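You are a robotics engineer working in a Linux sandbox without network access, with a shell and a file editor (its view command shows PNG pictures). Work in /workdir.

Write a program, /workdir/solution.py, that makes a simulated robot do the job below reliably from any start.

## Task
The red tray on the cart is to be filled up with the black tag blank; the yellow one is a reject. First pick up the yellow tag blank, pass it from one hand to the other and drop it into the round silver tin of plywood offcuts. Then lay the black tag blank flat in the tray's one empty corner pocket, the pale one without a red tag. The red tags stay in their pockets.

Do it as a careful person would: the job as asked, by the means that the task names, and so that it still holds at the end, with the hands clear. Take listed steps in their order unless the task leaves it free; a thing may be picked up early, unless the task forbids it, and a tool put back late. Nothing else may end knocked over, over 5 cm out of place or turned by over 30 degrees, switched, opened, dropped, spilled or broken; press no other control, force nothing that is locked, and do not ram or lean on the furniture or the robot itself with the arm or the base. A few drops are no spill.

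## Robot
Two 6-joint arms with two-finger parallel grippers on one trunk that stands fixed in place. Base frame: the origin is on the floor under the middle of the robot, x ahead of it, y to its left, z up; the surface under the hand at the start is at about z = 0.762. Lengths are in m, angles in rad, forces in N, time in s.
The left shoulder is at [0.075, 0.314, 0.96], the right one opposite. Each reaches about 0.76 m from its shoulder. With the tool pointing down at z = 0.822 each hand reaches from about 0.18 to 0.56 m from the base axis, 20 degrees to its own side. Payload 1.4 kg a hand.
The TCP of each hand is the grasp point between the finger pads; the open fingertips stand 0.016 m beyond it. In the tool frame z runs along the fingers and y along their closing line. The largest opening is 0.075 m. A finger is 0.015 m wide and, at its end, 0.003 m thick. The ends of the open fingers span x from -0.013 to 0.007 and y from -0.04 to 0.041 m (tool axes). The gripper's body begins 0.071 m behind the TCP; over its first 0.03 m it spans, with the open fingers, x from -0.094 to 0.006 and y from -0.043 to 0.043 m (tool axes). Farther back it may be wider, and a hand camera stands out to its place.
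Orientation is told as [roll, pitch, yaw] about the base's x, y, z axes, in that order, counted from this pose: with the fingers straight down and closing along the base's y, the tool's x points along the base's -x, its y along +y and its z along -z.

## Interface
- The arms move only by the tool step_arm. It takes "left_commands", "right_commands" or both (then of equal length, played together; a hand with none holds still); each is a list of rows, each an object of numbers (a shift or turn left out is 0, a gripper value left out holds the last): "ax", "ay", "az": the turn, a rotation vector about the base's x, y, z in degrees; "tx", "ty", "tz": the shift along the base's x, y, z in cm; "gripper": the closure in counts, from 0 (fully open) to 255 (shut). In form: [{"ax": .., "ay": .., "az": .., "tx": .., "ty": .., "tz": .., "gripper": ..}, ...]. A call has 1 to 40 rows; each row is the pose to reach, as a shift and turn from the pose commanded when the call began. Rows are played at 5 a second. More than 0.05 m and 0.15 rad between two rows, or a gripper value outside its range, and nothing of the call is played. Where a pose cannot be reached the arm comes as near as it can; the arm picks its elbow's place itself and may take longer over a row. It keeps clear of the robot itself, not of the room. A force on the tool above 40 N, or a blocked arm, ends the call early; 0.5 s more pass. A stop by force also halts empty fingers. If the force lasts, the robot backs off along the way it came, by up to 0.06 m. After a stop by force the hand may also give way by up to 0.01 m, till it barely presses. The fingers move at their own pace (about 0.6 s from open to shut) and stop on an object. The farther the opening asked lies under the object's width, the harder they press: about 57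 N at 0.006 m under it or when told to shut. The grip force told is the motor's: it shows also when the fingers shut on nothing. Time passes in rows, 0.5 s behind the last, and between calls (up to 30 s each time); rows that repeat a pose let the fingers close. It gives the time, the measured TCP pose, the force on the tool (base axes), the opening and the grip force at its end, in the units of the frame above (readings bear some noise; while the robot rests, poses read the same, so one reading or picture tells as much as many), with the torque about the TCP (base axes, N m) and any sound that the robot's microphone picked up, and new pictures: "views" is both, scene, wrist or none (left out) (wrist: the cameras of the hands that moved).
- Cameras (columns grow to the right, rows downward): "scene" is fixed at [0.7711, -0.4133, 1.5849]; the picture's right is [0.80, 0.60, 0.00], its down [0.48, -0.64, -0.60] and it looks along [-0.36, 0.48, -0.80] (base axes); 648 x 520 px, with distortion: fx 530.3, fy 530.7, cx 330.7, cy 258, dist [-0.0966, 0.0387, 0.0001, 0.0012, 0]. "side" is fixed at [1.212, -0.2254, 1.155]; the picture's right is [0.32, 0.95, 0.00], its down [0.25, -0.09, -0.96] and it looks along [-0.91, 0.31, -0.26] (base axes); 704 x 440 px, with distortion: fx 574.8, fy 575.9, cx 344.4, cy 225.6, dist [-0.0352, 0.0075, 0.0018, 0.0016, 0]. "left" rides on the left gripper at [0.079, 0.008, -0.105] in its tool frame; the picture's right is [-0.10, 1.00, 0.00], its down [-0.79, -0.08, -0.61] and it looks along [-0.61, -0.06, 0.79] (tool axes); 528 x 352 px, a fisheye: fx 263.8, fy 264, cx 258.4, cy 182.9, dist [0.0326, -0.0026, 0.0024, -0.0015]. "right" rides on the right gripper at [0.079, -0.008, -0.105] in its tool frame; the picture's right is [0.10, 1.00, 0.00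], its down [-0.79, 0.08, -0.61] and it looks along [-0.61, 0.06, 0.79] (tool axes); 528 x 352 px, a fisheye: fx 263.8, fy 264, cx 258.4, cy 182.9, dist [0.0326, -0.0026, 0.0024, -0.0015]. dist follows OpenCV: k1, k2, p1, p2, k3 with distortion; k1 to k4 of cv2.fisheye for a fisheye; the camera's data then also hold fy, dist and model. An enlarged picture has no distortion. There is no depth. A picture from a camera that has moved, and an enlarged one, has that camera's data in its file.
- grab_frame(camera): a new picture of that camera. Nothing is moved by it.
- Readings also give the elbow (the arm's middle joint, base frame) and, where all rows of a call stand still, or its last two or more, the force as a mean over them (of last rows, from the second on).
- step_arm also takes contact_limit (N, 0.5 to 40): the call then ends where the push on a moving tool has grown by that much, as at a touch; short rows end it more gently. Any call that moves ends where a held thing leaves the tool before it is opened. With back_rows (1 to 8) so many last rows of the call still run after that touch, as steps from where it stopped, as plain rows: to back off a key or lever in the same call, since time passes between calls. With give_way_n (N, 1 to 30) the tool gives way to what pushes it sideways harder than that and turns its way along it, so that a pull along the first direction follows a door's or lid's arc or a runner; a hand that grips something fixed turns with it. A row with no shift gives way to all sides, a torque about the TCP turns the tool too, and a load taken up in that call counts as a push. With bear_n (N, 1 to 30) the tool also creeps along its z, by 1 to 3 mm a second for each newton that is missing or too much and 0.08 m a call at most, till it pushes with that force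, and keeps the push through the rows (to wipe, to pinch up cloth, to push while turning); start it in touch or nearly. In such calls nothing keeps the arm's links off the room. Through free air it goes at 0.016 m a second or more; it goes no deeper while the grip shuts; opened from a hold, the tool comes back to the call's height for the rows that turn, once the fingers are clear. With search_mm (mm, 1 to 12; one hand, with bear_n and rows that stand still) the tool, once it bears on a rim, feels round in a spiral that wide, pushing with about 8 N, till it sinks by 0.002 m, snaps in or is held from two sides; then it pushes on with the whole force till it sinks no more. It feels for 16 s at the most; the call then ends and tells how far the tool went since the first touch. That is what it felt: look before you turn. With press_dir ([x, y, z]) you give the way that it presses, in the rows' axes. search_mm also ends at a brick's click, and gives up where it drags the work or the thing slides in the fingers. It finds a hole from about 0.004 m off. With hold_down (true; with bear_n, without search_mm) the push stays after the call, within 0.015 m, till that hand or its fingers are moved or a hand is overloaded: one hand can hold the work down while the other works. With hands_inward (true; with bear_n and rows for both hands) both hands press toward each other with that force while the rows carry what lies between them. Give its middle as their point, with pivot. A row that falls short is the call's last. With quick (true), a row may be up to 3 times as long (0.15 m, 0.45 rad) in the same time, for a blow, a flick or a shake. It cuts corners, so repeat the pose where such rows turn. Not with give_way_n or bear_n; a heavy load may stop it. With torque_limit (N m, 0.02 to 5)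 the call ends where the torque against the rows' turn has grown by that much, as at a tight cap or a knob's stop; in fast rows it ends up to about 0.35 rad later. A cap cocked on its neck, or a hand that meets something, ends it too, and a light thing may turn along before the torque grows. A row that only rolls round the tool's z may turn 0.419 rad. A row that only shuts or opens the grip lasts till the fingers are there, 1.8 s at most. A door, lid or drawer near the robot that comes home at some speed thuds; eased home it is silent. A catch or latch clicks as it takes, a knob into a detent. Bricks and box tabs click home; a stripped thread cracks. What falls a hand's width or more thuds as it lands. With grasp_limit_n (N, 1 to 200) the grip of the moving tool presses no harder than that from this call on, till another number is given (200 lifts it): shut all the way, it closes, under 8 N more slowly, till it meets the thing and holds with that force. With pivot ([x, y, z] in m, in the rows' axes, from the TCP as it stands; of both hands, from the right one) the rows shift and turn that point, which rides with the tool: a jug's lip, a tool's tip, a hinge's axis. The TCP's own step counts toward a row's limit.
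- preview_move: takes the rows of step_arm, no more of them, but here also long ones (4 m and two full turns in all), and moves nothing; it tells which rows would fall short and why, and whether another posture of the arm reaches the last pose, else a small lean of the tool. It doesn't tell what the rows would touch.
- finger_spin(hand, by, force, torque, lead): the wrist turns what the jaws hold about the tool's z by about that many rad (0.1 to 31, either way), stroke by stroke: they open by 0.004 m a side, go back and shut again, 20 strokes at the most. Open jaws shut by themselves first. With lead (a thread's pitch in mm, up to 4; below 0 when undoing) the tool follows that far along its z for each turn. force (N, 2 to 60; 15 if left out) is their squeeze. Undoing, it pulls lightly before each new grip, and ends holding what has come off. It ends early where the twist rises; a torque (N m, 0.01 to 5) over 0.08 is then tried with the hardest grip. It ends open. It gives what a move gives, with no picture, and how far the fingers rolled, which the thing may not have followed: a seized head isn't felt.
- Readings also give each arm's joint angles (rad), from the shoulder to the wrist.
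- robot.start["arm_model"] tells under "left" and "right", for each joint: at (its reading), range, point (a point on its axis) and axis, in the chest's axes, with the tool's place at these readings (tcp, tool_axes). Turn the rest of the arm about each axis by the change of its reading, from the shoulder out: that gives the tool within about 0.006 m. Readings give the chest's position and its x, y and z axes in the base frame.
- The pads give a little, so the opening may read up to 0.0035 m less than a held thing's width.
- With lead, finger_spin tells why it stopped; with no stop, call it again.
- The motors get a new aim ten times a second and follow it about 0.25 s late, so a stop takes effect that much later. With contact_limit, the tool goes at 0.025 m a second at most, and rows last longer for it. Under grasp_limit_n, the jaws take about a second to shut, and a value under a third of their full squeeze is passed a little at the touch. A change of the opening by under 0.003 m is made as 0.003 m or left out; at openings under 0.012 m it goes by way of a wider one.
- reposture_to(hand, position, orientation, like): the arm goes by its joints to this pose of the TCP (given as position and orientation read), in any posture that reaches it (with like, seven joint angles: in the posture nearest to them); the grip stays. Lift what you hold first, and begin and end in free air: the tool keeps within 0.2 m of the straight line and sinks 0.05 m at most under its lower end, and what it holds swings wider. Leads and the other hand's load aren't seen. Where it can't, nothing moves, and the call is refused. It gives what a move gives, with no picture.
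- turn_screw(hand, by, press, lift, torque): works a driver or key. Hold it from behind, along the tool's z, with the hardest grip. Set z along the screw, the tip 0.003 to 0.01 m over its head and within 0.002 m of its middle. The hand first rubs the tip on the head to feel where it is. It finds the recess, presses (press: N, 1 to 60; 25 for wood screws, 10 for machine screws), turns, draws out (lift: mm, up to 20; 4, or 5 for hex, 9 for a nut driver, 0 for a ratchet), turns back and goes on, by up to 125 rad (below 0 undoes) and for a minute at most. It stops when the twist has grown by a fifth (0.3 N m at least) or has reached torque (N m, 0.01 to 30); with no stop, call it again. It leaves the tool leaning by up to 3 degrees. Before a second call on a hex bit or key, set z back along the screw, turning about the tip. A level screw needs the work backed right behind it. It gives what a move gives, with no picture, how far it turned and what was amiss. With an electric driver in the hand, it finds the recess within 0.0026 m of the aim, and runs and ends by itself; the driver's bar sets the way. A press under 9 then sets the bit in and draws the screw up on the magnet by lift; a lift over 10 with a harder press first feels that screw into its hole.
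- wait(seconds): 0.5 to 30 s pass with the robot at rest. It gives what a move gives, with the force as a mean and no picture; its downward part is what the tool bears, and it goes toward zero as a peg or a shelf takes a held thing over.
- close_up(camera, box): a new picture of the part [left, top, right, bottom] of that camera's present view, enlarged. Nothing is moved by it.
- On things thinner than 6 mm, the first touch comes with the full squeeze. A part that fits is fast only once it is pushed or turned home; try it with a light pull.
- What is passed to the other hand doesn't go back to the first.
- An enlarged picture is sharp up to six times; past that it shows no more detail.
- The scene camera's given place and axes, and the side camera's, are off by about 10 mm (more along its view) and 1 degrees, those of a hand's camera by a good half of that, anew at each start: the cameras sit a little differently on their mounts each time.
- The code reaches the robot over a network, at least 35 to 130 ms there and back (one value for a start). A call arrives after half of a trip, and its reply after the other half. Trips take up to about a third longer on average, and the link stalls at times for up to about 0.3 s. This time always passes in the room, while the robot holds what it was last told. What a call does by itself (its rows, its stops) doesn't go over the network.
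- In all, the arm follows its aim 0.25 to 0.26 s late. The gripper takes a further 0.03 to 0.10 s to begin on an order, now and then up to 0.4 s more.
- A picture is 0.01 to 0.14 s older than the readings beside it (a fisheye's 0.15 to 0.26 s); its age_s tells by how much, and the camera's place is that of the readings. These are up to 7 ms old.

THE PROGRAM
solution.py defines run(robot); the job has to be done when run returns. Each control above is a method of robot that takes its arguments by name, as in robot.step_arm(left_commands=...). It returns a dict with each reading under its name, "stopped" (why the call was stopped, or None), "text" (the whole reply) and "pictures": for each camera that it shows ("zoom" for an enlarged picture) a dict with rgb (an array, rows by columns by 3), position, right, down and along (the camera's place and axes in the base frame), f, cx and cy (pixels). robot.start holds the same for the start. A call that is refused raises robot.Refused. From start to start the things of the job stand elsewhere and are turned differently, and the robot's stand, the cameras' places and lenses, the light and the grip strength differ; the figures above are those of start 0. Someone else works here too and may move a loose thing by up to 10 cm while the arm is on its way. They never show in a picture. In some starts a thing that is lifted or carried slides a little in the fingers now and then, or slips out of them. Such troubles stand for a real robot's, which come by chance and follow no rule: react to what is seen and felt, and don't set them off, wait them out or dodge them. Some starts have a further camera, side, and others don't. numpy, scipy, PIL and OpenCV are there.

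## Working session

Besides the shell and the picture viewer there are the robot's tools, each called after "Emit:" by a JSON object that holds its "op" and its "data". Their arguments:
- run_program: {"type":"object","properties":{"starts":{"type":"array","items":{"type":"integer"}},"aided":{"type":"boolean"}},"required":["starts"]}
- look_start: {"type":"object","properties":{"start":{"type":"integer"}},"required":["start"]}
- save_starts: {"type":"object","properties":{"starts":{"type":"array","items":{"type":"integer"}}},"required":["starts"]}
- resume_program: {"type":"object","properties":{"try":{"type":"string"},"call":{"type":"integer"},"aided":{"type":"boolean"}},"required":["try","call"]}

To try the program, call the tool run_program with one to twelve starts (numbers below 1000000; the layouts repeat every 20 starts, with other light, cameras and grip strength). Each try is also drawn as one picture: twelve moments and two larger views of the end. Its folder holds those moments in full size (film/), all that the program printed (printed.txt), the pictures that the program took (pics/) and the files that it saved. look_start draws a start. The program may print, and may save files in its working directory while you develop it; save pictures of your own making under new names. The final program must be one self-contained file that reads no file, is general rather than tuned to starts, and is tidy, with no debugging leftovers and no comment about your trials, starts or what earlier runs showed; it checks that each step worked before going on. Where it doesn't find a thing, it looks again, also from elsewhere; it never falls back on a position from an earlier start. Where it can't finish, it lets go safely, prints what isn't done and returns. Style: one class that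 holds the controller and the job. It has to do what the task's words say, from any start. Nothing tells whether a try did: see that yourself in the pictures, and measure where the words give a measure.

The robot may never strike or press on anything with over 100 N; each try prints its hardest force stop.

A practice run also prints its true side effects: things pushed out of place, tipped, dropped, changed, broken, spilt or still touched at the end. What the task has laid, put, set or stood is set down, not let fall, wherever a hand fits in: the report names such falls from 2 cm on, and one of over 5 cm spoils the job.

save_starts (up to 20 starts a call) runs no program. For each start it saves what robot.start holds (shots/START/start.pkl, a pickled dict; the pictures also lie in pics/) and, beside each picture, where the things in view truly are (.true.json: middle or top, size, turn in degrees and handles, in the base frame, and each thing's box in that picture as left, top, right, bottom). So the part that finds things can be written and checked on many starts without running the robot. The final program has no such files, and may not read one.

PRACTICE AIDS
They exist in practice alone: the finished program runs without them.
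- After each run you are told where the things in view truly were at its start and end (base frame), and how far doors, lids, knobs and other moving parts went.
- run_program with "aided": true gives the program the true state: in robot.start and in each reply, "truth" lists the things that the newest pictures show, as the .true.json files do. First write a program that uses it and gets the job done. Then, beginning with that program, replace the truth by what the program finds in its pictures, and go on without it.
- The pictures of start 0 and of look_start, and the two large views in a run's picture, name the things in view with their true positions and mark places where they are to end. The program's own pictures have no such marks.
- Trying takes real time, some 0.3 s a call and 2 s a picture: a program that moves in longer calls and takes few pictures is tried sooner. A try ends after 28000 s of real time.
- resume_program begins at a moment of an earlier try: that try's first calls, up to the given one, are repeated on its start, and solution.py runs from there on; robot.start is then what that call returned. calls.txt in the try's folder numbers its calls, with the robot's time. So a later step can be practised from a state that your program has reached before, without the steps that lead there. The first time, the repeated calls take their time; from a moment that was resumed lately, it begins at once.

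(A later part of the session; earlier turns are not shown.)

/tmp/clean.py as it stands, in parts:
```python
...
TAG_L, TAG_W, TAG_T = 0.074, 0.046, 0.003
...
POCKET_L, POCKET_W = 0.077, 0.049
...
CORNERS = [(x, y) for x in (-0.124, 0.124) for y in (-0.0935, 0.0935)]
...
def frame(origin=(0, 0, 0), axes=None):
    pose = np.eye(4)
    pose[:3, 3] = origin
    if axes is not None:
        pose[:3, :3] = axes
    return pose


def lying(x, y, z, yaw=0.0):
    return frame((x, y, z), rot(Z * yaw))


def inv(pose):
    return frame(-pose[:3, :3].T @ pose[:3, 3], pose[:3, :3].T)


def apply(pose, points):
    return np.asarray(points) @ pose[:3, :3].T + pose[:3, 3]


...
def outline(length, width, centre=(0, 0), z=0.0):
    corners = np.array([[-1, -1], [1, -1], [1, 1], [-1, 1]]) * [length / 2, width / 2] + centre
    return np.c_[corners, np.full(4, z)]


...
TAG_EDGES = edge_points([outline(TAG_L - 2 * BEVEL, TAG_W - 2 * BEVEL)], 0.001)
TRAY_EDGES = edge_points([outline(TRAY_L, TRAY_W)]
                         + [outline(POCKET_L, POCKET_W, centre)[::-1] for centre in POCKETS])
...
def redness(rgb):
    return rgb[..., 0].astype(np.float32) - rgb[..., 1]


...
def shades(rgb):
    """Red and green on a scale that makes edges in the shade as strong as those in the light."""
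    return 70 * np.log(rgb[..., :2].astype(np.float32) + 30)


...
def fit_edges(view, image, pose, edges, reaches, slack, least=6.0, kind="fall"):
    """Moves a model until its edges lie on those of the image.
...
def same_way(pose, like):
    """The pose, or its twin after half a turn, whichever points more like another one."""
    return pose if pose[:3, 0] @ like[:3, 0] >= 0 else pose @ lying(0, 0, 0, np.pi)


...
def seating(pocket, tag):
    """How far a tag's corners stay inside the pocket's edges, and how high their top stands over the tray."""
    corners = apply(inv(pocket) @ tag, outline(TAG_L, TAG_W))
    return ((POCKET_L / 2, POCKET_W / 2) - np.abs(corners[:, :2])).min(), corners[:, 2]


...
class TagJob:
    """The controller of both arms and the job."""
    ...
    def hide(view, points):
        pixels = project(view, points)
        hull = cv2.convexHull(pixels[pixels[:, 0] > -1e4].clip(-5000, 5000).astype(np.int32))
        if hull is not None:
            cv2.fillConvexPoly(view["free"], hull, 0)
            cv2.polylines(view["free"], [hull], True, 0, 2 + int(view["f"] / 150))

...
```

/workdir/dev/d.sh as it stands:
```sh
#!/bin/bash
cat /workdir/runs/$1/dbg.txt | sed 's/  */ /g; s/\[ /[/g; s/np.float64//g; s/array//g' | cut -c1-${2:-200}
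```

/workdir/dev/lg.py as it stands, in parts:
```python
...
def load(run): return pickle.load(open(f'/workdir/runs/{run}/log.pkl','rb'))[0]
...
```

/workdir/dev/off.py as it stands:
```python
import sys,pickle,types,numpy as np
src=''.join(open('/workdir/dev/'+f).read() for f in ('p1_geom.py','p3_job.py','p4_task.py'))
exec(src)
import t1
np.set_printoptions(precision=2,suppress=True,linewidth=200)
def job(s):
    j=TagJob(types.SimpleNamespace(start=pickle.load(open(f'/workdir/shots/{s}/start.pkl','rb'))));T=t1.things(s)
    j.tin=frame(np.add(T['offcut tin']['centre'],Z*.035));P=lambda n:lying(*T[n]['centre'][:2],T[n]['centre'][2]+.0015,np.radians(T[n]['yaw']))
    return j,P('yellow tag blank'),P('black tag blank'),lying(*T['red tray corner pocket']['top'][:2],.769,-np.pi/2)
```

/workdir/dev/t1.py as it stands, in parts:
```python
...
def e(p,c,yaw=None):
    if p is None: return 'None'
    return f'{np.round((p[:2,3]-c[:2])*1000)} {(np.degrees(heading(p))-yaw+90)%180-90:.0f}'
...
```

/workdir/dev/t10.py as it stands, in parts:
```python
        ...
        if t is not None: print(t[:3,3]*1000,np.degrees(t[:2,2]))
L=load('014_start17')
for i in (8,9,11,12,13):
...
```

```bash
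cd /workdir/dev; ./d.sh 020_start105 | tail -32 | cut -c1-170; cat show.py; ls /workdir/runs/020_start105/film /workdir/runs/020_start105/pics | tail -20
```

```text
[171|85] down [-1.16 -1.53 -0.69] [-0.37 0.29 -0.11] 2.267 [5.5, 5.8, 1.9]
[172|86] tag black 236 [45, 72, 45, 73] True 
[172|87] down [-1.11 -1.5 -0.69] [-0.44 0.43 -0.07] 4.457 [1.4, 1.7, 1.8]
[173|88] tag black 236 [45, 73, 45, 72] True 
[173|89] down [-1.16 -1.51 -0.71] [-0.46 0.38 -0.11] 6.647 [5.0, 4.8, 1.6]
[176|90] tag black 188 [45, 52, 45, 46] True [188, 145, 142, 123, 89, 150, 134, 142, 143, 151, 82, 102, 138, 92, 68]
[176|91] gripped 0.045 [2.1, 2.6, 1.6]
[178|92] tag black 188 [45, 53, 45, 45] True [188, 188, 131, 116, 94, 144, 188, 142, 107, 141, 102, 109, 143, 117, 84]
[178|93] regrip? 0.706 0
[178|94] tag black fixed 188 [45, 53, 45, 45] True 
[178|95] tray [(167, 248), (251, 311)] True
[178|96] fine [125.08 -24.33 14.9 ] [-0.16 -0.19 -0.22] -123.671 4.0 [2.2, 1.3, -1.1]
[182|97] tag black fixed 188 [45, 53, 45, 45] True 
[182|98] tray [(106, 186), (272, 378)] True
[182|99] fine [80.6 -13.26 15.54] [0.42 -0.04 -0.03] -79.109 4.0 [2.7, 2.2, -1.3]
[185|100] tag black fixed 188 [45, 50, 45, 45] True 
[185|101] tray [(134, 236), (265, 377)] True
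[185|102] fine [36.11 -5.25 17.54] [0.12 -0.23 -0.18] -34.676 4.0 [3.8, 3.6, -2.0]
[187|103] tag black fixed 188 [45, 53, 45, 44] True 
[187|104] tray [(117, 179), (181, 283)] True
[187|105] fine [0.34 0.81 9.48] [-0.34 -0.14 0.22] 0.544 4.0 [3.4, 2.9, -0.8]
[189|106] fine [1.11 -0.67 8.58] [-0.62 -0.31 0.28] 0.28 4.0 [2.0, 2.4, 0.2]
[190|107] fine [-0.13 0.2 8.38] [-0.4 -0.2 0.04] 1.279 4.0 [0.4, 0.2, 0.2]
[190|108] fine [-0.43 -0.61 6.79] [-0.4 -0.14 -0.08] 0.84 4.0 [-0.7, -0.3, 0.8]
[191|109] fine [-0.6 0.54 3.1 ] [0.28 0.09 0.05] 0.885 4.0 [-3.8, -2.3, 0.8]
[191|110] tag black fixed 188 [45, 53, 45, 45] True 
[191|111] tray [(95, 155), (169, 257)] True
[191|112] fine [-0.76 0.18 3.54] [0.18 -0.02 -0.09] 0.709 4.0 [-3.8, -2.3, 0.8]
[198|113] tag black 236 [44, 73, 45, 73] True 
[198|114] tray [(103, 135), (208, 276)] True
[198|115] seating [-0.5 0.05 0.65] 0.973 [1.74 -0.57 -0.44 1.87]
Done: the yellow tag blank is in the tin, and the black one lies in the tray's corner pocket.
import sys,pickle
from p1_geom import *
def img(v,k):
    im=v['rgb'][:,:,::-1].copy()
    if 'free' in v:
        c,_=cv2.findContours((v['free']==0).astype(np.uint8),cv2.RETR_LIST,cv2.CHAIN_APPROX_SIMPLE);cv2.drawContours(im,c,-1,(255,128,0),1)
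    def dots(P,col):
        for u in project(v,P):
            if np.abs(u).max()<3000: cv2.circle(im,tuple(int(x*16) for x in u),10,col,-1,cv2.LINE_AA,4)
    if k.get('tag') is not None: dots(apply(k['tag'],TAG_EDGES[0][::4]),(255,0,255))
    if k.get('tray') is not None: dots(apply(k['tray'],TRAY_EDGES[0][::2]),(0,255,0))
    if k.get('points') is not None: dots(np.array(k['points']),(0,255,255))
    for p in k.get('pixels',[]):
        if p is not None: cv2.circle(im,tuple(int(x*16) for x in p),24,(0,255,0),-1,cv2.LINE_AA,4)
    return im
def tile(ims,w=3,size=528):
    ims=[cv2.resize(i,None,fx=size/max(i.shape),fy=size/max(i.shape),interpolation=cv2.INTER_AREA) for i in ims]
    ims=[np.pad(i,((0,size-i.shape[0]),(0,size-i.shape[1]),(0,0))) for i in ims]
    w=min(w,len(ims))
    while len(ims)%w: ims.append(ims[0]*0)
    return np.vstack([np.hstack(ims[i:i+w]) for i in range(0,len(ims),w)])
if __name__=='__main__':
    ims=[];size=528;w=3
    for a in sys.argv[1:]:
        if a.startswith('s='): size=int(a[2:]);w=1600//size;continue
        run,idx=a.split(':');L=pickle.load(open(f'/workdir/runs/{run}/log.pkl','rb'))[0]
        for i in idx.split(','):
            _,k,_=L[int(i)]
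            for v in ([k['view']] if 'view' in k else k['views']):
                im=img(v,k);cv2.putText(im,f'{run[4:]}:{i}',(5,20),0,0.6,(0,255,255),2);ims.append(im)
    cv2.imwrite('/workdir/dev/v.png',tile(ims,w,size))
174_zoom.json
174_zoom.png
175_zoom.json
175_zoom.png
178_zoom.json
178_zoom.png
179_zoom.json
179_zoom.png
183_zoom.json
183_zoom.png
184_zoom.json
184_zoom.png
189_zoom.json
189_zoom.png
190_zoom.json
190_zoom.png
196_zoom.json
196_zoom.png
197_zoom.json
197_zoom.png
```

```bash
cd /workdir/dev; cat > t14.py <<'E'
import pickle,cv2,sys,numpy as np
from p1_geom import *
ims=[]
for run in sys.argv[1:]:
    L=pickle.load(open(f'/workdir/runs/{run}/log.pkl','rb'))[0]
    k=[k for a,k,_ in L if a[0]=='  tag'][-1]
    im=k['view']['rgb'][:,:,::-1]
    ims.append(cv2.convertScaleAbs(im,alpha=1.3))
cv2.imwrite('v.png',np.hstack(ims))
E
python3 t14.py 020_start105 020_start101 020_start107; ls /workdir/runs/020_start105/film
```

```text
00_0s.png
01_6s.png
02_18s.png
03_34s.png
04_48s.png
05_66s.png
06_89s.png
07_107s.png
08_131s.png
09_149s.png
10_176s.png
11_206s.png
```

View /workdir/dev/v.png

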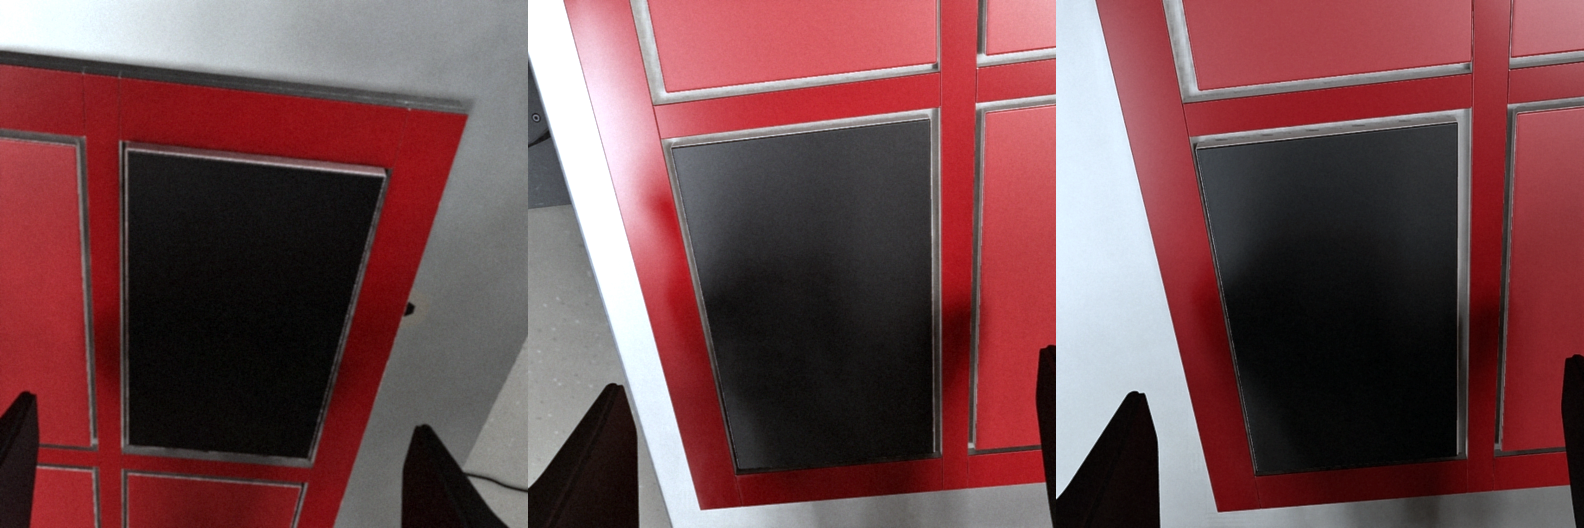

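```bash
cd /workdir/dev
cat > t15.py <<'E'
from off import *
import glob,os
D=[]
for d in sorted(glob.glob('/workdir/runs/0[12]*_start*')):
    if int(d.split('/')[-1][:3])<12 or not os.path.exists(d+'/log.pkl'): continue
    L=pickle.load(open(d+'/log.pkl','rb'))[0]
    idx=[i for i,(a,k,_) in enumerate(L) if a[0]=='seating']
    fine=[i for i,(a,k,_) in enumerate(L) if a[0]=='   fine']
    for n,i in enumerate(idx):
        try:
            kt=[k for a,k,_ in L[:i] if a[0]=='  tag'][-1];ky=[k for a,k,_ in L[:i] if a[0]=='  tray'][-1]
        except IndexError: continue
        f=[j for j in fine if j<i]
        D.append(dict(name=d.split('/')[-1],n=n,last=n==len(idx)-1,vt=kt['view'],tag=kt['tag'],vy=ky['view'],tray=ky['tray'],pre=L[f[-1]][0][1] if f and n==0 else None))
pickle.dump(D,open('seat.pkl','wb'));print(len(D))
E
python3 t15.py
cat > t16.py <<'E'
from off import *
D=pickle.load(open('seat.pkl','rb'))
def pocket_of(tray,tag):
    c=min(CORNERS,key=lambda c:np.linalg.norm((inv(tray)@tag)[:2,3]-c))
    p=tray@frame((*c,0))
    return p
def prep(d):
    for k in ('vt','vy'): d[k]=dict(d[k],rgb=d[k]['rgb'].astype(np.float32),free=d[k]['free'].astype(np.float32))
    p=pocket_of(d['tray'],d['tag']);eye=d['vt']['pose'][:3,3]
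    if (inv(p)@d['vt']['pose'])[0,3]<0: p=p@lying(0,0,0,np.pi)   # +x = camera side
    return p,same_way(d['tag'],p),eye
def gaps(p,tag,eye):
    c=apply(inv(p)@tag,outline(TAG_L,TAG_W));e=apply(inv(p),eye)
    q=e+(c-e)*(e[2]/(e[2]-c[:,2]))[:,None]
    g=((POCKET_L/2,POCKET_W/2)-np.abs(q[:,:2]))*1000
    return g,c[:,2]*1000
if __name__=='__main__':
  for d in D:
    p,tag,eye=prep(d);g,h=gaps(p,tag,eye)
    if d['n'] and not d['last']: continue
    print(d['name'].replace('_start','.'),d['n'],'near %4.1f %4.1f far %4.1f %4.1f sum %3.1f| L %4.1f %4.1f R %4.1f %4.1f sum %3.1f| h %4.1f'%(g[1,0],g[2,0],g[0,0],g[3,0],g[:,0].sum()/2,g[0,1],g[1,1],g[3,1],g[2,1],g[:,1].sum()/2,h.mean()),'*' if g.max()>2.7 or g.min()<.2 else '')
E
python3 t16.py
```

```text
318
012.1 0 near  1.6  0.7 far -0.0 -0.0 sum 1.1| L  1.9  0.0 R  0.4  3.3 sum 2.8| h  0.6 *
012.1 2 near  2.3  2.2 far -0.1 -0.3 sum 2.1| L  0.6  0.1 R  2.1  3.1 sum 3.0| h -0.1 *
012.6 0 near  1.7  1.5 far -0.1 -0.1 sum 1.5| L  1.1  0.5 R  1.5  2.9 sum 3.0| h -0.2 *
013.0 0 near  1.9  1.8 far  1.2  1.0 sum 3.0| L  1.8  1.3 R  1.2  1.8 sum 3.0| h -0.3 
013.19 0 near  1.9  2.0 far  1.0  0.7 sum 2.8| L  1.1  1.5 R  1.8  1.8 sum 3.1| h -0.3 
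013.7 0 near  1.0  1.9 far  2.0 -0.2 sum 2.4| L  1.0  1.3 R  1.8  1.9 sum 3.0| h -0.2 *
014.17 0 near  1.4  1.8 far  0.0 -0.3 sum 1.5| L -3.7 -2.9 R  5.8  5.1 sum 2.2| h  2.8 *
014.17 241 near  1.6  1.7 far -0.2 -0.3 sum 1.4| L  2.3  2.3 R -0.2 -0.2 sum 2.1| h  2.7 *
014.2 0 near  1.3  1.1 far  1.7  2.0 sum 3.1| L  2.0  2.0 R  1.1  1.1 sum 3.0| h -0.2 
014.4 0 near  1.1  1.4 far  2.0  1.3 sum 2.9| L  1.8  2.1 R  1.2  1.1 sum 3.1| h -0.4 
014.5 0 near  1.2  0.6 far  1.8  2.7 sum 3.1| L  2.6  2.1 R  0.4  1.0 sum 3.1| h -0.4 
014.8 0 near  2.2  1.6 far -0.3  1.1 sum 2.3| L  1.7  1.4 R  1.0  1.5 sum 2.9| h  0.8 *
014.9 0 near  1.8  1.8 far  1.2  1.1 sum 3.0| L  2.1  2.1 R  0.9  1.0 sum 3.1| h -0.3 
016.23 0 near  1.3  2.0 far  1.2 -0.4 sum 2.0| L  1.0  1.7 R  1.6  1.6 sum 3.0| h -0.1 *
016.31 0 near  2.1  2.2 far  0.8  1.1 sum 3.1| L  1.4  1.8 R  1.6  1.4 sum 3.1| h -0.4 
016.32 0 near  1.0  0.9 far  1.7  2.0 sum 2.8| L  1.1  1.4 R  1.8  1.7 sum 3.0| h -0.1 
016.33 0 near  1.1  1.5 far  1.9  1.1 sum 2.8| L  1.2  1.7 R  1.8  1.4 sum 3.0| h -0.2 
016.34 0 near  1.8  1.8 far  1.2  1.2 sum 2.9| L  1.9  1.8 R  1.2  1.4 sum 3.1| h -0.3 
016.35 0 near  1.0  1.3 far  1.9  1.4 sum 2.8| L  1.4  1.8 R  1.7  1.5 sum 3.2| h -0.6 
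016.36 0 near  0.5  0.4 far  2.3  2.5 sum 2.9| L  1.6  1.7 R  1.4  1.3 sum 3.0| h -0.0 
016.38 0 near  2.1  2.1 far  0.2 -0.6 sum 1.9| L  2.0  1.6 R  0.5  1.6 sum 2.9| h -0.0 *
016.50 0 near  1.5  1.5 far  1.4  1.7 sum 3.0| L  1.5  1.5 R  1.5  1.5 sum 3.0| h -0.0 
017.17 0 near  2.0  2.1 far  0.9  0.8 sum 2.9| L  0.2  0.3 R  2.8  2.7 sum 3.0| h -0.0 *
017.41 0 near  1.0  1.4 far  0.6 -0.7 sum 1.1| L  4.7  4.9 R -2.7 -2.2 sum 2.4| h  1.7 *
017.41 7 near  2.0  2.5 far  0.7 -0.5 sum 2.4| L  1.2  1.4 R  1.5  1.7 sum 2.9| h  0.0 *
017.42 0 near  4.8  4.9 far -4.7 -4.5 sum 0.3| L  0.3  1.3 R  1.5  1.7 sum 2.5| h  1.5 *
017.42 5 near  1.7  1.6 far  0.9  1.3 sum 2.8| L  3.0  2.9 R -0.1 -0.0 sum 2.9| h  0.3 *
017.43 0 near  4.3  6.5 far -5.2 -6.1 sum -0.3| L -4.7  0.3 R  6.4  2.7 sum 2.3| h  2.7 *
017.43 11 near  0.1  0.0 far  3.0  2.7 sum 2.9| L  3.2  2.9 R -0.2  0.1 sum 3.0| h  0.1 *
017.44 0 near  1.6  1.7 far  1.4  1.0 sum 2.8| L  0.9  1.0 R  2.1  2.2 sum 3.1| h -0.2 
017.45 0 near  2.0  1.8 far  0.9  1.1 sum 2.9| L  2.3  2.2 R  0.7  0.9 sum 3.0| h -0.1 
018.52 0 near  1.5  1.4 far  1.4  1.7 sum 3.0| L  2.2  2.2 R  0.8  0.9 sum 3.0| h -0.1 
018.53 0 near  1.6  1.8 far  1.4  0.6 sum 2.7| L  1.8  1.7 R  1.1  1.3 sum 3.0| h -0.0 
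018.55 0 near  0.6  0.9 far  2.2  1.8 sum 2.8| L  1.2  1.4 R  1.7  1.6 sum 2.9| h  0.1 
018.56 0 near  1.2  0.6 far  1.5  2.6 sum 2.9| L  2.5  1.9 R  0.5  1.2 sum 3.0| h -0.2 
018.57 0 near  1.0  1.1 far  1.5  1.3 sum 2.5| L  0.3  0.3 R  2.6  2.9 sum 3.0| h -0.2 *
018.58 0 near  2.1  2.4 far  0.9 -0.4 sum 2.5| L  2.2  2.1 R  0.5  0.9 sum 2.8| h  0.3 *
018.59 0 near  1.1  1.3 far  1.9  1.3 sum 2.8| L  1.2  1.7 R  1.8  1.5 sum 3.1| h -0.1 
018.60 0 near  1.1  1.9 far  1.8 -0.4 sum 2.1| L  1.6  2.0 R  1.2  1.2 sum 3.0| h  0.2 *
018.61 0 near  1.5  1.6 far -0.1 -0.4 sum 1.3| L  1.1  1.4 R  1.3  1.9 sum 2.9| h  0.3 *
019.24 0 near  1.3  1.3 far  1.5  1.4 sum 2.8| L  1.7  1.7 R  1.2  1.5 sum 3.1| h -0.2 
019.47 0 near  2.3  2.5 far  0.7 -0.1 sum 2.7| L  1.9  1.7 R  0.9  1.3 sum 2.9| h  0.1 *
019.52 0 near  1.2  1.0 far  1.9  2.2 sum 3.1| L  1.9  1.6 R  1.2  1.4 sum 3.1| h -0.2 
019.59 0 near  1.5  1.6 far  1.4  0.9 sum 2.7| L  1.6  1.8 R  1.4  1.5 sum 3.1| h -0.3 
019.79 0 near  0.9  1.0 far  2.1  1.8 sum 2.9| L  1.7  1.9 R  1.3  1.2 sum 3.1| h -0.1 
020.100 0 near  1.3  1.4 far  1.7  1.5 sum 3.0| L  1.9  1.9 R  1.0  0.9 sum 2.8| h  0.4 
020.101 0 near  1.5  1.4 far -0.1 -0.3 sum 1.3| L  1.7  1.8 R  0.7  1.6 sum 2.9| h  0.3 *
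020.102 0 near  0.9  0.6 far  1.9  2.5 sum 3.0| L  2.2  2.0 R  0.8  1.2 sum 3.1| h -0.4 
020.103 0 near  1.4  1.7 far  1.4  1.1 sum 2.8| L  1.0  1.3 R  1.9  1.9 sum 3.0| h -0.2 
020.104 0 near  1.1  1.5 far  1.8  1.3 sum 2.8| L  1.0  1.7 R  1.9  1.5 sum 3.1| h -0.2 
020.105 0 near  1.9  1.7 far  2.4  2.6 sum 4.3| L  1.6  0.9 R  1.5  1.5 sum 2.8| h  0.7 
020.106 0 near  1.3  1.3 far  1.5  1.9 sum 3.0| L  1.6  1.8 R  1.5  1.4 sum 3.1| h -0.6 
020.107 0 near  1.8  2.1 far  0.6 -0.6 sum 1.9| L  2.1  2.1 R  0.5  1.1 sum 2.9| h  0.3 *
020.108 0 near  2.1  1.6 far -0.3  1.0 sum 2.2| L  1.7  1.8 R  1.2  1.4 sum 3.0| h  0.2 *
020.109 0 near  1.1  1.2 far  1.7  1.7 sum 2.9| L  1.2  1.4 R  1.8  1.8 sum 3.1| h -0.3 
020.110 0 near  0.9  0.6 far  1.7  2.2 sum 2.7| L  2.8  2.8 R  0.1  0.2 sum 2.9| h  0.1 *
020.111 0 near  1.5  1.2 far  1.3  1.9 sum 2.9| L  2.4  2.3 R  0.5  0.8 sum 3.0| h -0.1 
```

```bash
cd /workdir/dev; cat > t17.py <<'E'
from off import *
import glob,os
def f32(v): return dict(v,rgb=v['rgb'].astype(np.float32),free=v['free'].astype(np.float32))
out=[]
for d in sorted(glob.glob('/workdir/runs/0[12]*_start*')):
    r=int(d.split('/')[-1][:3])
    if r<16 or r==17 or not os.path.exists(d+'/log.pkl'): continue
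    L=pickle.load(open(d+'/log.pkl','rb'))[0]
    G=[i for i,(a,k,_) in enumerate(L) if a[0]=='gripped' and L[i-1][0][1]=='black']
    S=[i for i,(a,k,_) in enumerate(L) if a[0]=='seating']
    if not G or not S: continue
    g=G[-1];k0,k1,k2=[k for a,k,_ in L[:g] if a[0]=='  tag'][-2],L[g-1][1],L[g+1][1]
    ky=[k for a,k,_ in L[g:] if a[0]=='  tray'][0]
    line=d.split('/')[-1].replace('_start','.')
    for k in (k0,k1):
        v=f32(k['view']);TagJob.hide(v,apply(k['tag'],outline(TAG_L+.004,TAG_W+.003)))
        tray,shown,good=fit_edges(v,redness(v['rgb']),ky['tray'],TRAY_EDGES,(.004,.003,.002,.001,.001),(.02,.02,.02,.1,.1,.1))
        rel=inv(tray)@k['tag']
        line+=' | %3d/%3d h %5.2f tilt %5.2f'%(good.sum(),shown.sum(),rel[2,3]*1000-3,np.degrees(rel[2,0]))
    c=lambda k:inv(k['view']['pose'])@k['tag']
    line+=' | dist grip %.1f lifted %+.2f'%(np.linalg.norm(c(k1)[:3,3])*1000,(np.linalg.norm(c(k2)[:3,3])-np.linalg.norm(c(k1)[:3,3]))*1000)
    fine=[a for a,k,_ in L[g:S[0]] if a[0]=='   fine'][-1]
    kt=[k for a,k,_ in L[g:S[0]] if a[0]=='  tag'][-2]
    e=(inv(kt['tag'])@kt['view']['pose'])[:3,3];sg=np.sign(e[0])
    line+=' | ang %2.0f pre x %5.2f z %.1f'%(np.degrees(np.arctan2(abs(e[0]),e[2])),fine[1][0]*sg,fine[1][2])
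    import t16
    dd=[x for x in t16.D if x['name']==d.split('/')[-1]][0];p,tag,eye=t16.prep(dd);gp,h=t16.gaps(p,tag,eye)
    line+=' post x %5.2f diff %5.2f'%(1.5-gp[1:3,0].mean(),1.5-gp[1:3,0].mean()-fine[1][0]*sg)
    print(line)
E
python3 t17.py
```

```text
016.23 |  66/ 73 h -0.19 tilt  0.24 |  70/ 81 h  0.49 tilt -0.09 | dist grip 148.6 lifted +0.03 | ang 32 pre x -0.22 z 3.3 post x -0.15 diff  0.06
016.31 |  73/ 74 h -0.31 tilt  0.57 |  73/ 85 h  0.60 tilt  0.92 | dist grip 144.1 lifted +0.04 | ang 31 pre x -0.79 z 2.5 post x -0.64 diff  0.15
016.32 |  76/ 77 h -0.20 tilt  0.42 |  77/ 86 h  0.35 tilt  0.89 | dist grip 147.5 lifted +0.03 | ang 33 pre x  0.33 z 2.8 post x  0.57 diff  0.25
016.33 |  78/ 82 h  0.07 tilt -0.01 |  79/ 90 h  0.25 tilt  0.16 | dist grip 146.6 lifted +0.05 | ang 35 pre x  0.08 z 4.7 post x  0.20 diff  0.12
016.34 |  69/ 70 h -0.09 tilt  0.03 |  84/ 88 h  0.35 tilt -0.35 | dist grip 149.0 lifted +0.11 | ang 34 pre x -0.63 z 2.9 post x -0.29 diff  0.34
016.35 |  70/ 73 h -0.27 tilt -0.16 |  73/ 85 h -0.31 tilt -0.49 | dist grip 152.7 lifted +0.07 | ang 35 pre x -0.07 z 5.3 post x  0.36 diff  0.42
016.36 |  84/ 85 h -0.02 tilt  0.26 |  87/ 97 h -0.18 tilt  0.12 | dist grip 129.9 lifted +0.03 | ang 33 pre x  0.47 z 5.0 post x  1.05 diff  0.58
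016.38 |  75/ 79 h  0.21 tilt  0.15 |  87/ 87 h  0.39 tilt  0.50 | dist grip 133.8 lifted +0.04 | ang 33 pre x -0.66 z 3.3 post x -0.59 diff  0.07
016.50 |  75/ 75 h -0.25 tilt  0.50 |  83/ 83 h -0.12 tilt  0.13 | dist grip 141.1 lifted +0.00 | ang 31 pre x -0.10 z 3.0 post x -0.00 diff  0.10
018.52 |  75/ 77 h -0.04 tilt  0.49 |  77/ 86 h  0.28 tilt  0.78 | dist grip 142.3 lifted +0.03 | ang 32 pre x -0.13 z 4.3 post x  0.04 diff  0.17
018.53 |  80/ 81 h  0.21 tilt  0.35 |  84/ 93 h  0.16 tilt  0.23 | dist grip 148.2 lifted +0.09 | ang 33 pre x -0.26 z 3.3 post x -0.18 diff  0.08
018.55 |  75/ 78 h  0.07 tilt  0.10 |  77/ 86 h  0.04 tilt  0.33 | dist grip 142.8 lifted +0.25 | ang 33 pre x  0.73 z 3.2 post x  0.75 diff  0.02
018.56 |  72/ 72 h -0.36 tilt  0.66 |  80/ 83 h  0.05 tilt  0.68 | dist grip 140.2 lifted +0.10 | ang 32 pre x  0.31 z 5.3 post x  0.59 diff  0.28
018.57 |  68/ 78 h  0.01 tilt  0.17 |  74/ 82 h  0.02 tilt  0.39 | dist grip 147.1 lifted +0.13 | ang 33 pre x  0.52 z 2.9 post x  0.43 diff -0.09
018.58 |  83/ 87 h  0.25 tilt  0.09 |  93/ 94 h  0.30 tilt  0.14 | dist grip 134.1 lifted +0.07 | ang 36 pre x -0.76 z 3.5 post x -0.72 diff  0.05
018.59 |  67/ 67 h  0.14 tilt  0.15 |  75/ 75 h -0.01 tilt  0.31 | dist grip 140.5 lifted +0.56 | ang 13 pre x  0.22 z 3.1 post x  0.32 diff  0.10
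018.60 |  65/ 73 h  0.06 tilt  0.38 |  64/ 85 h  1.68 tilt -0.75 | dist grip 141.7 lifted +0.01 | ang 32 pre x -0.04 z 4.6 post x  0.02 diff  0.06
018.61 |  66/ 71 h -0.04 tilt  0.26 |  58/ 79 h  0.14 tilt -0.47 | dist grip 147.2 lifted +0.08 | ang 31 pre x -0.01 z 4.1 post x -0.04 diff -0.02
019.24 |  72/ 77 h -0.05 tilt -0.18 |  86/ 88 h  0.44 tilt -0.28 | dist grip 151.6 lifted +0.09 | ang 34 pre x -0.11 z 5.2 post x  0.18 diff  0.29
019.47 |  75/ 79 h  0.12 tilt  0.48 |  80/ 90 h  0.72 tilt -0.08 | dist grip 142.4 lifted +0.05 | ang 34 pre x -0.93 z 3.5 post x -0.86 diff  0.07
019.52 |  80/ 81 h -0.17 tilt  0.39 |  78/ 87 h  0.26 tilt  0.74 | dist grip 141.5 lifted +0.07 | ang 32 pre x  0.26 z 5.3 post x  0.43 diff  0.17
019.59 |  86/ 93 h -1.05 tilt -0.49 |  85/ 85 h -0.64 tilt  0.01 | dist grip 140.3 lifted -0.00 | ang 30 pre x -0.23 z 3.4 post x -0.07 diff  0.16
019.79 | 100/104 h -0.10 tilt  0.00 |  97/101 h -0.10 tilt  0.16 | dist grip 129.0 lifted +0.06 | ang 32 pre x  0.13 z 3.1 post x  0.56 diff  0.44
020.100 |  79/ 81 h  0.23 tilt  0.18 |  78/ 87 h  0.79 tilt  0.13 | dist grip 138.6 lifted +0.15 | ang 31 pre x  0.08 z 5.4 post x  0.11 diff  0.03
020.101 |  74/ 76 h  0.18 tilt  0.46 |  84/ 86 h  0.27 tilt  0.55 | dist grip 135.8 lifted +0.03 | ang 33 pre x -0.06 z 3.1 post x  0.02 diff  0.08
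020.102 |  74/ 75 h -0.24 tilt  0.61 |  78/ 88 h -0.31 tilt  0.30 | dist grip 133.7 lifted -0.01 | ang 33 pre x  0.57 z 4.8 post x  0.77 diff  0.20
020.103 |  70/ 72 h -0.06 tilt  0.32 |  84/ 84 h  0.36 tilt -0.15 | dist grip 150.9 lifted +0.06 | ang 33 pre x -0.21 z 4.2 post x -0.05 diff  0.16
020.104 |  76/ 77 h  0.13 tilt -0.16 |  91/ 91 h  0.13 tilt -0.06 | dist grip 134.1 lifted +0.03 | ang 34 pre x  0.03 z 5.1 post x  0.18 diff  0.15
020.105 | 152/157 h -0.54 tilt  0.04 | 126/157 h -0.46 tilt  0.15 | dist grip 140.4 lifted +0.04 | ang 41 pre x  0.76 z 3.5 post x -0.28 diff -1.03
020.106 |  74/ 75 h -0.41 tilt  0.67 |  71/ 78 h  0.08 tilt  0.97 | dist grip 155.4 lifted +0.04 | ang 30 pre x  0.10 z 3.6 post x  0.20 diff  0.10
020.107 |  74/ 79 h  0.13 tilt  0.35 |  71/ 93 h  1.41 tilt -0.46 | dist grip 145.0 lifted +0.12 | ang 34 pre x -0.40 z 3.6 post x -0.45 diff -0.04
020.108 |  75/ 79 h  0.01 tilt  0.16 |  87/ 90 h  0.13 tilt -0.10 | dist grip 144.3 lifted +0.05 | ang 35 pre x -0.54 z 3.0 post x -0.34 diff  0.20
020.109 | 157/160 h -0.04 tilt -0.03 | 159/159 h -0.18 tilt -0.09 | dist grip 138.9 lifted +0.03 | ang 40 pre x  0.15 z 4.4 post x  0.32 diff  0.17
020.110 |  74/ 75 h -0.29 tilt  0.44 |  80/ 81 h -0.42 tilt  0.50 | dist grip 152.8 lifted -0.08 | ang 34 pre x  0.42 z 4.2 post x  0.74 diff  0.32
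020.111 |  77/ 77 h -0.21 tilt  0.48 |  84/ 84 h -0.33 tilt  0.40 | dist grip 140.3 lifted +0.01 | ang 34 pre x  0.05 z 4.5 post x  0.19 diff  0.14
```

```bash
cd /workdir/dev; cat > t18.py <<'E'
from t16 import *
keep=TAG_EDGES[1]@X>-0.5
E3=(TAG_EDGES[0][keep],TAG_EDGES[1][keep])
for d in D:
    if d['name'].startswith('014_start17') and d['n']>1: continue
    p,tag,eye=prep(d);g,h=gaps(p,tag,eye);v=d['vt']
    t3,sh,gd=fit_edges(v,shades(v['rgb']),tag,E3,(.002,.001,.001,.001),np.array((0.02, 0.02, 0.02, 0.1, 0.1, 0.2)),3.0,'first')
    g3,h3=gaps(p,t3,eye);m=seating(p,t3)[0]*1000
    print(d['name'].replace('_start','.'),d['n'],'L' if d['last'] else ' ','old %4.1f | h'%h.max(),np.round(h3,1),'m %4.1f rise %4.1f roll %4.1f'%(m,h3[1:3].mean()-h3[[0,3]].mean(),h3[:2].mean()-h3[2:].mean()),gd.sum()*100//sh.sum())
E
python3 t18.py | sed 's/  */ /g'
```

```text
012.1 0 old 2.9 | h [-0.8 -0.4 -0.1 -0.5] m 0.0 rise 0.4 roll -0.3 91
012.1 1 old 1.6 | h [ 0.2 0.6 -0.3 -0.7] m 0.2 rise 0.4 roll 0.9 97
012.1 2 L old 1.1 | h [ 0.3 -0.3 -0.4 0.2] m 0.0 rise -0.6 roll 0.1 92
012.6 0 L old 1.5 | h [ 0.2 -1. -1.2 -0. ] m 0.4 rise -1.2 roll 0.2 91
013.0 0 L old 0.3 | h [-2.1 -1. 0.7 -0.4] m 1.0 rise 1.2 roll -1.7 100
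013.19 0 L old 0.5 | h [-2. 0.1 1.7 -0.4] m 1.1 rise 2.1 roll -1.6 95
013.7 0 L old 1.7 | h [-1.5 -0.6 0.6 -0.4] m 1.0 rise 0.9 roll -1.1 98
014.17 0 old 3.0 | h [2.7 3. 2.8 2.5] m -3.3 rise 0.3 roll 0.2 100
014.17 1 old 2.8 | h [2.3 2.7 2.9 2.4] m -2.9 rise 0.5 roll -0.1 100
014.2 0 L old 0.1 | h [-0.7 0.6 -0.3 -1.5] m 1.0 rise 1.3 roll 0.9 97
014.4 0 L old 0.2 | h [-1.4 -0.6 0.4 -0.4] m 1.1 rise 0.8 roll -1.0 98
014.5 0 L old -0.1 | h [-0.3 -0. -0.8 -1.1] m 0.4 rise 0.3 roll 0.8 100
014.8 0 L old 1.9 | h [-0.3 -0.6 1. 1.3] m 0.9 rise -0.3 roll -1.6 100
014.9 0 L old -0.1 | h [-0.6 -0.3 -0.1 -0.4] m 0.9 rise 0.3 roll -0.2 100
016.23 0 L old 1.8 | h [-1.6 -0.1 0.5 -0.9] m 1.1 rise 1.4 roll -0.7 100
016.31 0 L old 0.0 | h [-0.7 0.5 -0.4 -1.6] m 0.8 rise 1.2 roll 0.9 98
016.32 0 L old 0.4 | h [-0.4 0.6 -0.2 -1.2] m 0.8 rise 1.0 roll 0.8 100
016.33 0 L old 0.4 | h [-1.5 0.2 0.7 -1. ] m 1.0 rise 1.7 roll -0.5 100
016.34 0 L old -0.1 | h [-1.6 0. 0.4 -1.3] m 1.1 rise 1.6 roll -0.4 100
016.35 0 L old 0.0 | h [-1.1 -0.3 -0.3 -1.1] m 1.1 rise 0.8 roll -0.0 100
016.36 0 L old 0.3 | h [-0.3 0.5 -0.3 -1.1] m 0.4 rise 0.9 roll 0.8 100
016.38 0 L old 1.7 | h [-1.2 -2.7 0.3 1.9] m 0.4 rise -1.6 roll -3.0 95
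016.50 0 L old 0.2 | h [-0.9 0.4 0.6 -0.7] m 1.4 rise 1.3 roll -0.2 98
017.17 0 L old 0.1 | h [-1.4 -1. 0.6 0.2] m 0.1 rise 0.4 roll -1.6 100
017.41 0 old 3.5 | h [-0.4 0.1 3.2 2.7] m -1.8 rise 0.5 roll -3.1 100
017.41 1 old 3.4 | h [-0.4 0.6 3.5 2.4] m -1.9 rise 1.1 roll -2.8 100
017.41 2 old 3.4 | h [-0.5 0.4 3.6 2.6] m -1.7 rise 0.9 roll -3.2 100
017.41 3 old 3.5 | h [-0.6 0.3 3.6 2.7] m -1.6 rise 0.9 roll -3.3 100
017.41 4 old 3.4 | h [-0.5 0.3 3.6 2.9] m -0.6 rise 0.8 roll -3.3 100
017.41 5 old 3.2 | h [-0.8 -0.2 3.5 2.9] m 0.2 rise 0.6 roll -3.7 100
017.41 6 old 0.7 | h [-2.4 -2.4 -0.5 -0.6] m -0.3 rise 0.0 roll -1.9 98
017.41 7 L old 1.3 | h [-0.3 -1.5 0.2 1.4] m 0.5 rise -1.2 roll -1.7 98
017.42 0 old 3.4 | h [2.3 0. 0.5 2.7] m -1.9 rise -2.2 roll -0.4 100
017.42 1 old 3.1 | h [ 2.3 0.1 -0.4 1.8] m -2.0 rise -2.2 roll 0.5 100
017.42 2 old 3.1 | h [ 1.8 0.7 -0.3 0.9] m -1.8 rise -1.1 roll 1.0 99
017.42 3 old 3.2 | h [ 1.6 0.8 -0. 0.7] m -0.9 rise -0.8 roll 0.8 97
017.42 4 old 0.2 | h [-0.7 0.6 -0. -1.4] m -0.1 rise 1.3 roll 0.7 100
017.42 5 L old 0.6 | h [ 0. 1.1 0.4 -0.6] m -0.1 rise 1.0 roll 0.6 100
017.43 0 old 5.6 | h [5. 2.2 0.1 3. ] m -3.9 rise -2.9 roll 2.0 94
017.43 1 old 5.7 | h [5.2 2.7 0.2 2.6] m -3.8 rise -2.5 roll 2.5 100
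017.43 2 old 5.5 | h [5.2 2.6 0.1 2.8] m -3.9 rise -2.6 roll 2.4 100
017.43 3 old 5.7 | h [ 5.4 2.7 -0.1 2.6] m -3.8 rise -2.7 roll 2.8 100
017.43 4 old 5.5 | h [5.2 2.7 0.1 2.6] m -3.7 rise -2.5 roll 2.6 97
017.43 5 old 4.7 | h [4.5 2. 0.2 2.7] m -3.7 rise -2.5 roll 1.8 94
017.43 6 old 4.8 | h [4.2 1.7 0.2 2.7] m -3.5 rise -2.5 roll 1.5 89
017.43 7 old 3.9 | h [3.3 0.9 0.2 2.6] m -2.4 rise -2.5 roll 0.7 87
017.43 8 old 3.1 | h [ 1.4 3.7 0.6 -1.8] m -0.4 rise 2.3 roll 3.1 86
017.43 9 old 3.2 | h [ 2.5 3.6 0.3 -0.8] m -0.0 rise 1.1 roll 3.3 82
017.43 10 old 2.8 | h [ 2. 2.3 -0.1 -0.4] m 0.5 rise 0.3 roll 2.4 87
017.43 11 L old 0.4 | h [-0.6 -0. 0.7 0.1] m -0.1 rise 0.5 roll -0.7 100
017.44 0 L old 0.2 | h [-1.3 -0.1 0.5 -0.7] m 0.8 rise 1.2 roll -0.6 100
017.45 0 L old 0.0 | h [-0.2 -0.1 -0.3 -0.4] m 0.7 rise 0.1 roll 0.2 94
018.52 0 L old 0.0 | h [-0.6 0.7 0.2 -1.1] m 0.7 rise 1.3 roll 0.5 100
018.53 0 L old 0.8 | h [-1. 0.1 0.5 -0.6] m 1.3 rise 1.1 roll -0.4 95
018.55 0 L old 0.4 | h [-1.8 -0.7 1. -0.1] m 0.7 rise 1.1 roll -1.7 97
018.56 0 L old 0.4 | h [-0.2 0.7 -0.5 -1.4] m 0.4 rise 0.9 roll 1.2 97
018.57 0 L old 0.6 | h [-1. -0.1 0.3 -0.6] m 0.1 rise 0.9 roll -0.4 100
018.58 0 L old 1.5 | h [-0. -0.4 0.8 1.2] m 0.8 rise -0.4 roll -1.2 87
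018.59 0 L old 0.9 | h [-1.3 -0.7 0.4 -0.3] m 1.0 rise 0.6 roll -1.0 100
018.60 0 L old 2.3 | h [-1.5 -0.2 0.7 -0.5] m 1.1 rise 1.3 roll -1.0 100
018.61 0 L old 2.2 | h [-1. 0. 0.5 -0.6] m 1.3 rise 1.1 roll -0.5 98
019.24 0 L old 0.2 | h [-1.5 -0.3 0.4 -0.8] m 1.3 rise 1.2 roll -0.7 100
019.47 0 L old 0.9 | h [-1.4 -0.2 1.2 -0. ] m 0.7 rise 1.2 roll -1.3 97
019.52 0 L old -0.1 | h [-0.8 0.4 -0.2 -1.4] m 1.0 rise 1.2 roll 0.6 100
019.59 0 L old 0.6 | h [-1. -0.4 -0.1 -0.7] m 1.4 rise 0.6 roll -0.3 99
019.79 0 L old 0.2 | h [ 0.2 0.8 -1.7 -2.3] m 1.1 rise 0.6 roll 2.4 99
020.100 0 L old 0.8 | h [-1.9 0.7 1.8 -0.8] m 1.1 rise 2.6 roll -1.1 98
020.101 0 L old 2.0 | h [-0.8 -1.3 0.5 1.1] m 1.2 rise -0.6 roll -1.8 98
020.102 0 L old 0.2 | h [-0.6 0.5 -0.7 -1.7] m 0.7 rise 1.0 roll 1.1 97
020.103 0 L old 0.2 | h [-1.1 0.1 0.3 -0.9] m 1.0 rise 1.2 roll -0.3 99
020.104 0 L old 0.1 | h [-1.6 -0. 0.5 -1.2] m 1.1 rise 1.6 roll -0.5 100
020.105 0 L old 1.9 | h [-0.9 2.3 2. -1.2] m 0.8 rise 3.2 roll 0.3 100
020.106 0 L old -0.0 | h [-0.6 -0.1 -0.8 -1.3] m 1.3 rise 0.6 roll 0.7 100
020.107 0 L old 2.0 | h [-1. -0.1 1.1 0.2] m 0.8 rise 0.9 roll -1.2 100
020.108 0 L old 1.7 | h [-1.1 0.1 0.1 -1.1] m 1.2 rise 1.2 roll -0.1 99
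020.109 0 L old -0.1 | h [-0.8 0. -0. -0.9] m 1.1 rise 0.9 roll 0.0 100
020.110 0 L old 0.6 | h [ 0.1 0.6 -0.3 -0.8] m 0.1 rise 0.5 roll 0.9 100
020.111 0 L old 0.3 | h [-0.1 0.6 -0.4 -1. ] m 0.5 rise 0.7 roll 0.9 100
```

```bash
cd /workdir/dev; cat > t19.py <<'E'
from t16 import *
R=[]
for d in D:
    if d['name'].startswith('014_start17') or not d['last']: continue
    p,tag,eye=prep(d);g,h=gaps(p,tag,eye)
    R.append((round(h[1:3].mean(),2),round(h[1:3].mean()-h[[0,3]].mean(),2),round(abs(h[:2].mean()-h[2:].mean()),2),round(h[[0,3]].mean(),2),d['name'][:3]+'.'+d['name'][9:]))
for k,n in enumerate(('near','rise','roll','far')): print(n,[(float(r[k]),r[4]) for r in sorted(R,key=lambda r:-r[k])[:7]])
for d in D:
    if d['name'][:3]=='017' and not d['last']:
        p,tag,eye=prep(d);g,h=gaps(p,tag,eye);print(d['name'],d['n'],np.round(h,1),round(seating(p,tag)[0]*1000,1))
E
python3 t19.py
```

```text
near [(1.81, '020.105'), (0.61, '020.100'), (0.46, '014.8'), (0.24, '017.42'), (0.07, '017.43'), (0.03, '016.50'), (-0.07, '017.17')]
rise [(2.32, '020.105'), (0.39, '020.100'), (0.08, '016.50'), (0.0, '019.52'), (-0.06, '017.43'), (-0.07, '018.52'), (-0.11, '017.42')]
roll [(2.72, '018.60'), (2.47, '013.7'), (1.8, '016.23'), (1.73, '020.107'), (1.7, '018.58'), (1.68, '020.108'), (1.62, '014.8')]
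far [(1.96, '018.61'), (1.79, '020.101'), (1.15, '012.6'), (1.12, '014.8'), (1.11, '020.107'), (1.05, '016.38'), (0.93, '018.60')]
017_start41 0 [ 1.8 -0.1  1.6  3.5] -1.9
017_start41 1 [0.2 0.1 3.3 3.4] -1.8
017_start41 2 [0.2 0.1 3.3 3.4] -1.6
017_start41 3 [ 0.2 -0.   3.4  3.5] -1.5
017_start41 4 [0.3 0.3 3.4 3.4] -0.7
017_start41 5 [0.5 0.4 3.1 3.2] 0.1
017_start41 6 [-0.2 -2.  -1.1  0.7] -0.4
017_start42 0 [ 3.4  0.  -0.4  3. ] -2.0
017_start42 1 [ 3.1 -0.2 -0.7  2.7] -2.0
017_start42 2 [ 3.1 -0.2 -0.7  2.7] -1.9
017_start42 3 [ 3.2 -0.2 -0.6  2.8] -1.1
017_start42 4 [ 0.2  0.2 -0.3 -0.2] -0.1
017_start43 0 [ 5.6  2.2 -0.1  3.3] -3.9
017_start43 1 [5.7 2.5 0.  3.2] -3.8
017_start43 2 [5.5 2.2 0.  3.3] -3.9
017_start43 3 [ 5.7  2.3 -0.2  3.2] -3.8
017_start43 4 [ 5.5  2.2 -0.   3.2] -3.7
017_start43 5 [4.7 1.6 0.1 3.2] -3.8
017_start43 6 [4.8 1.7 0.  3.1] -3.5
017_start43 7 [3.9 1.  0.  2.9] -2.4
017_start43 8 [ 2.8  3.1 -0.  -0.3] -0.4
017_start43 9 [ 3.   3.2 -0.1 -0.2] -0.1
017_start43 10 [ 2.8  2.8 -0.2 -0.2] 0.3
```

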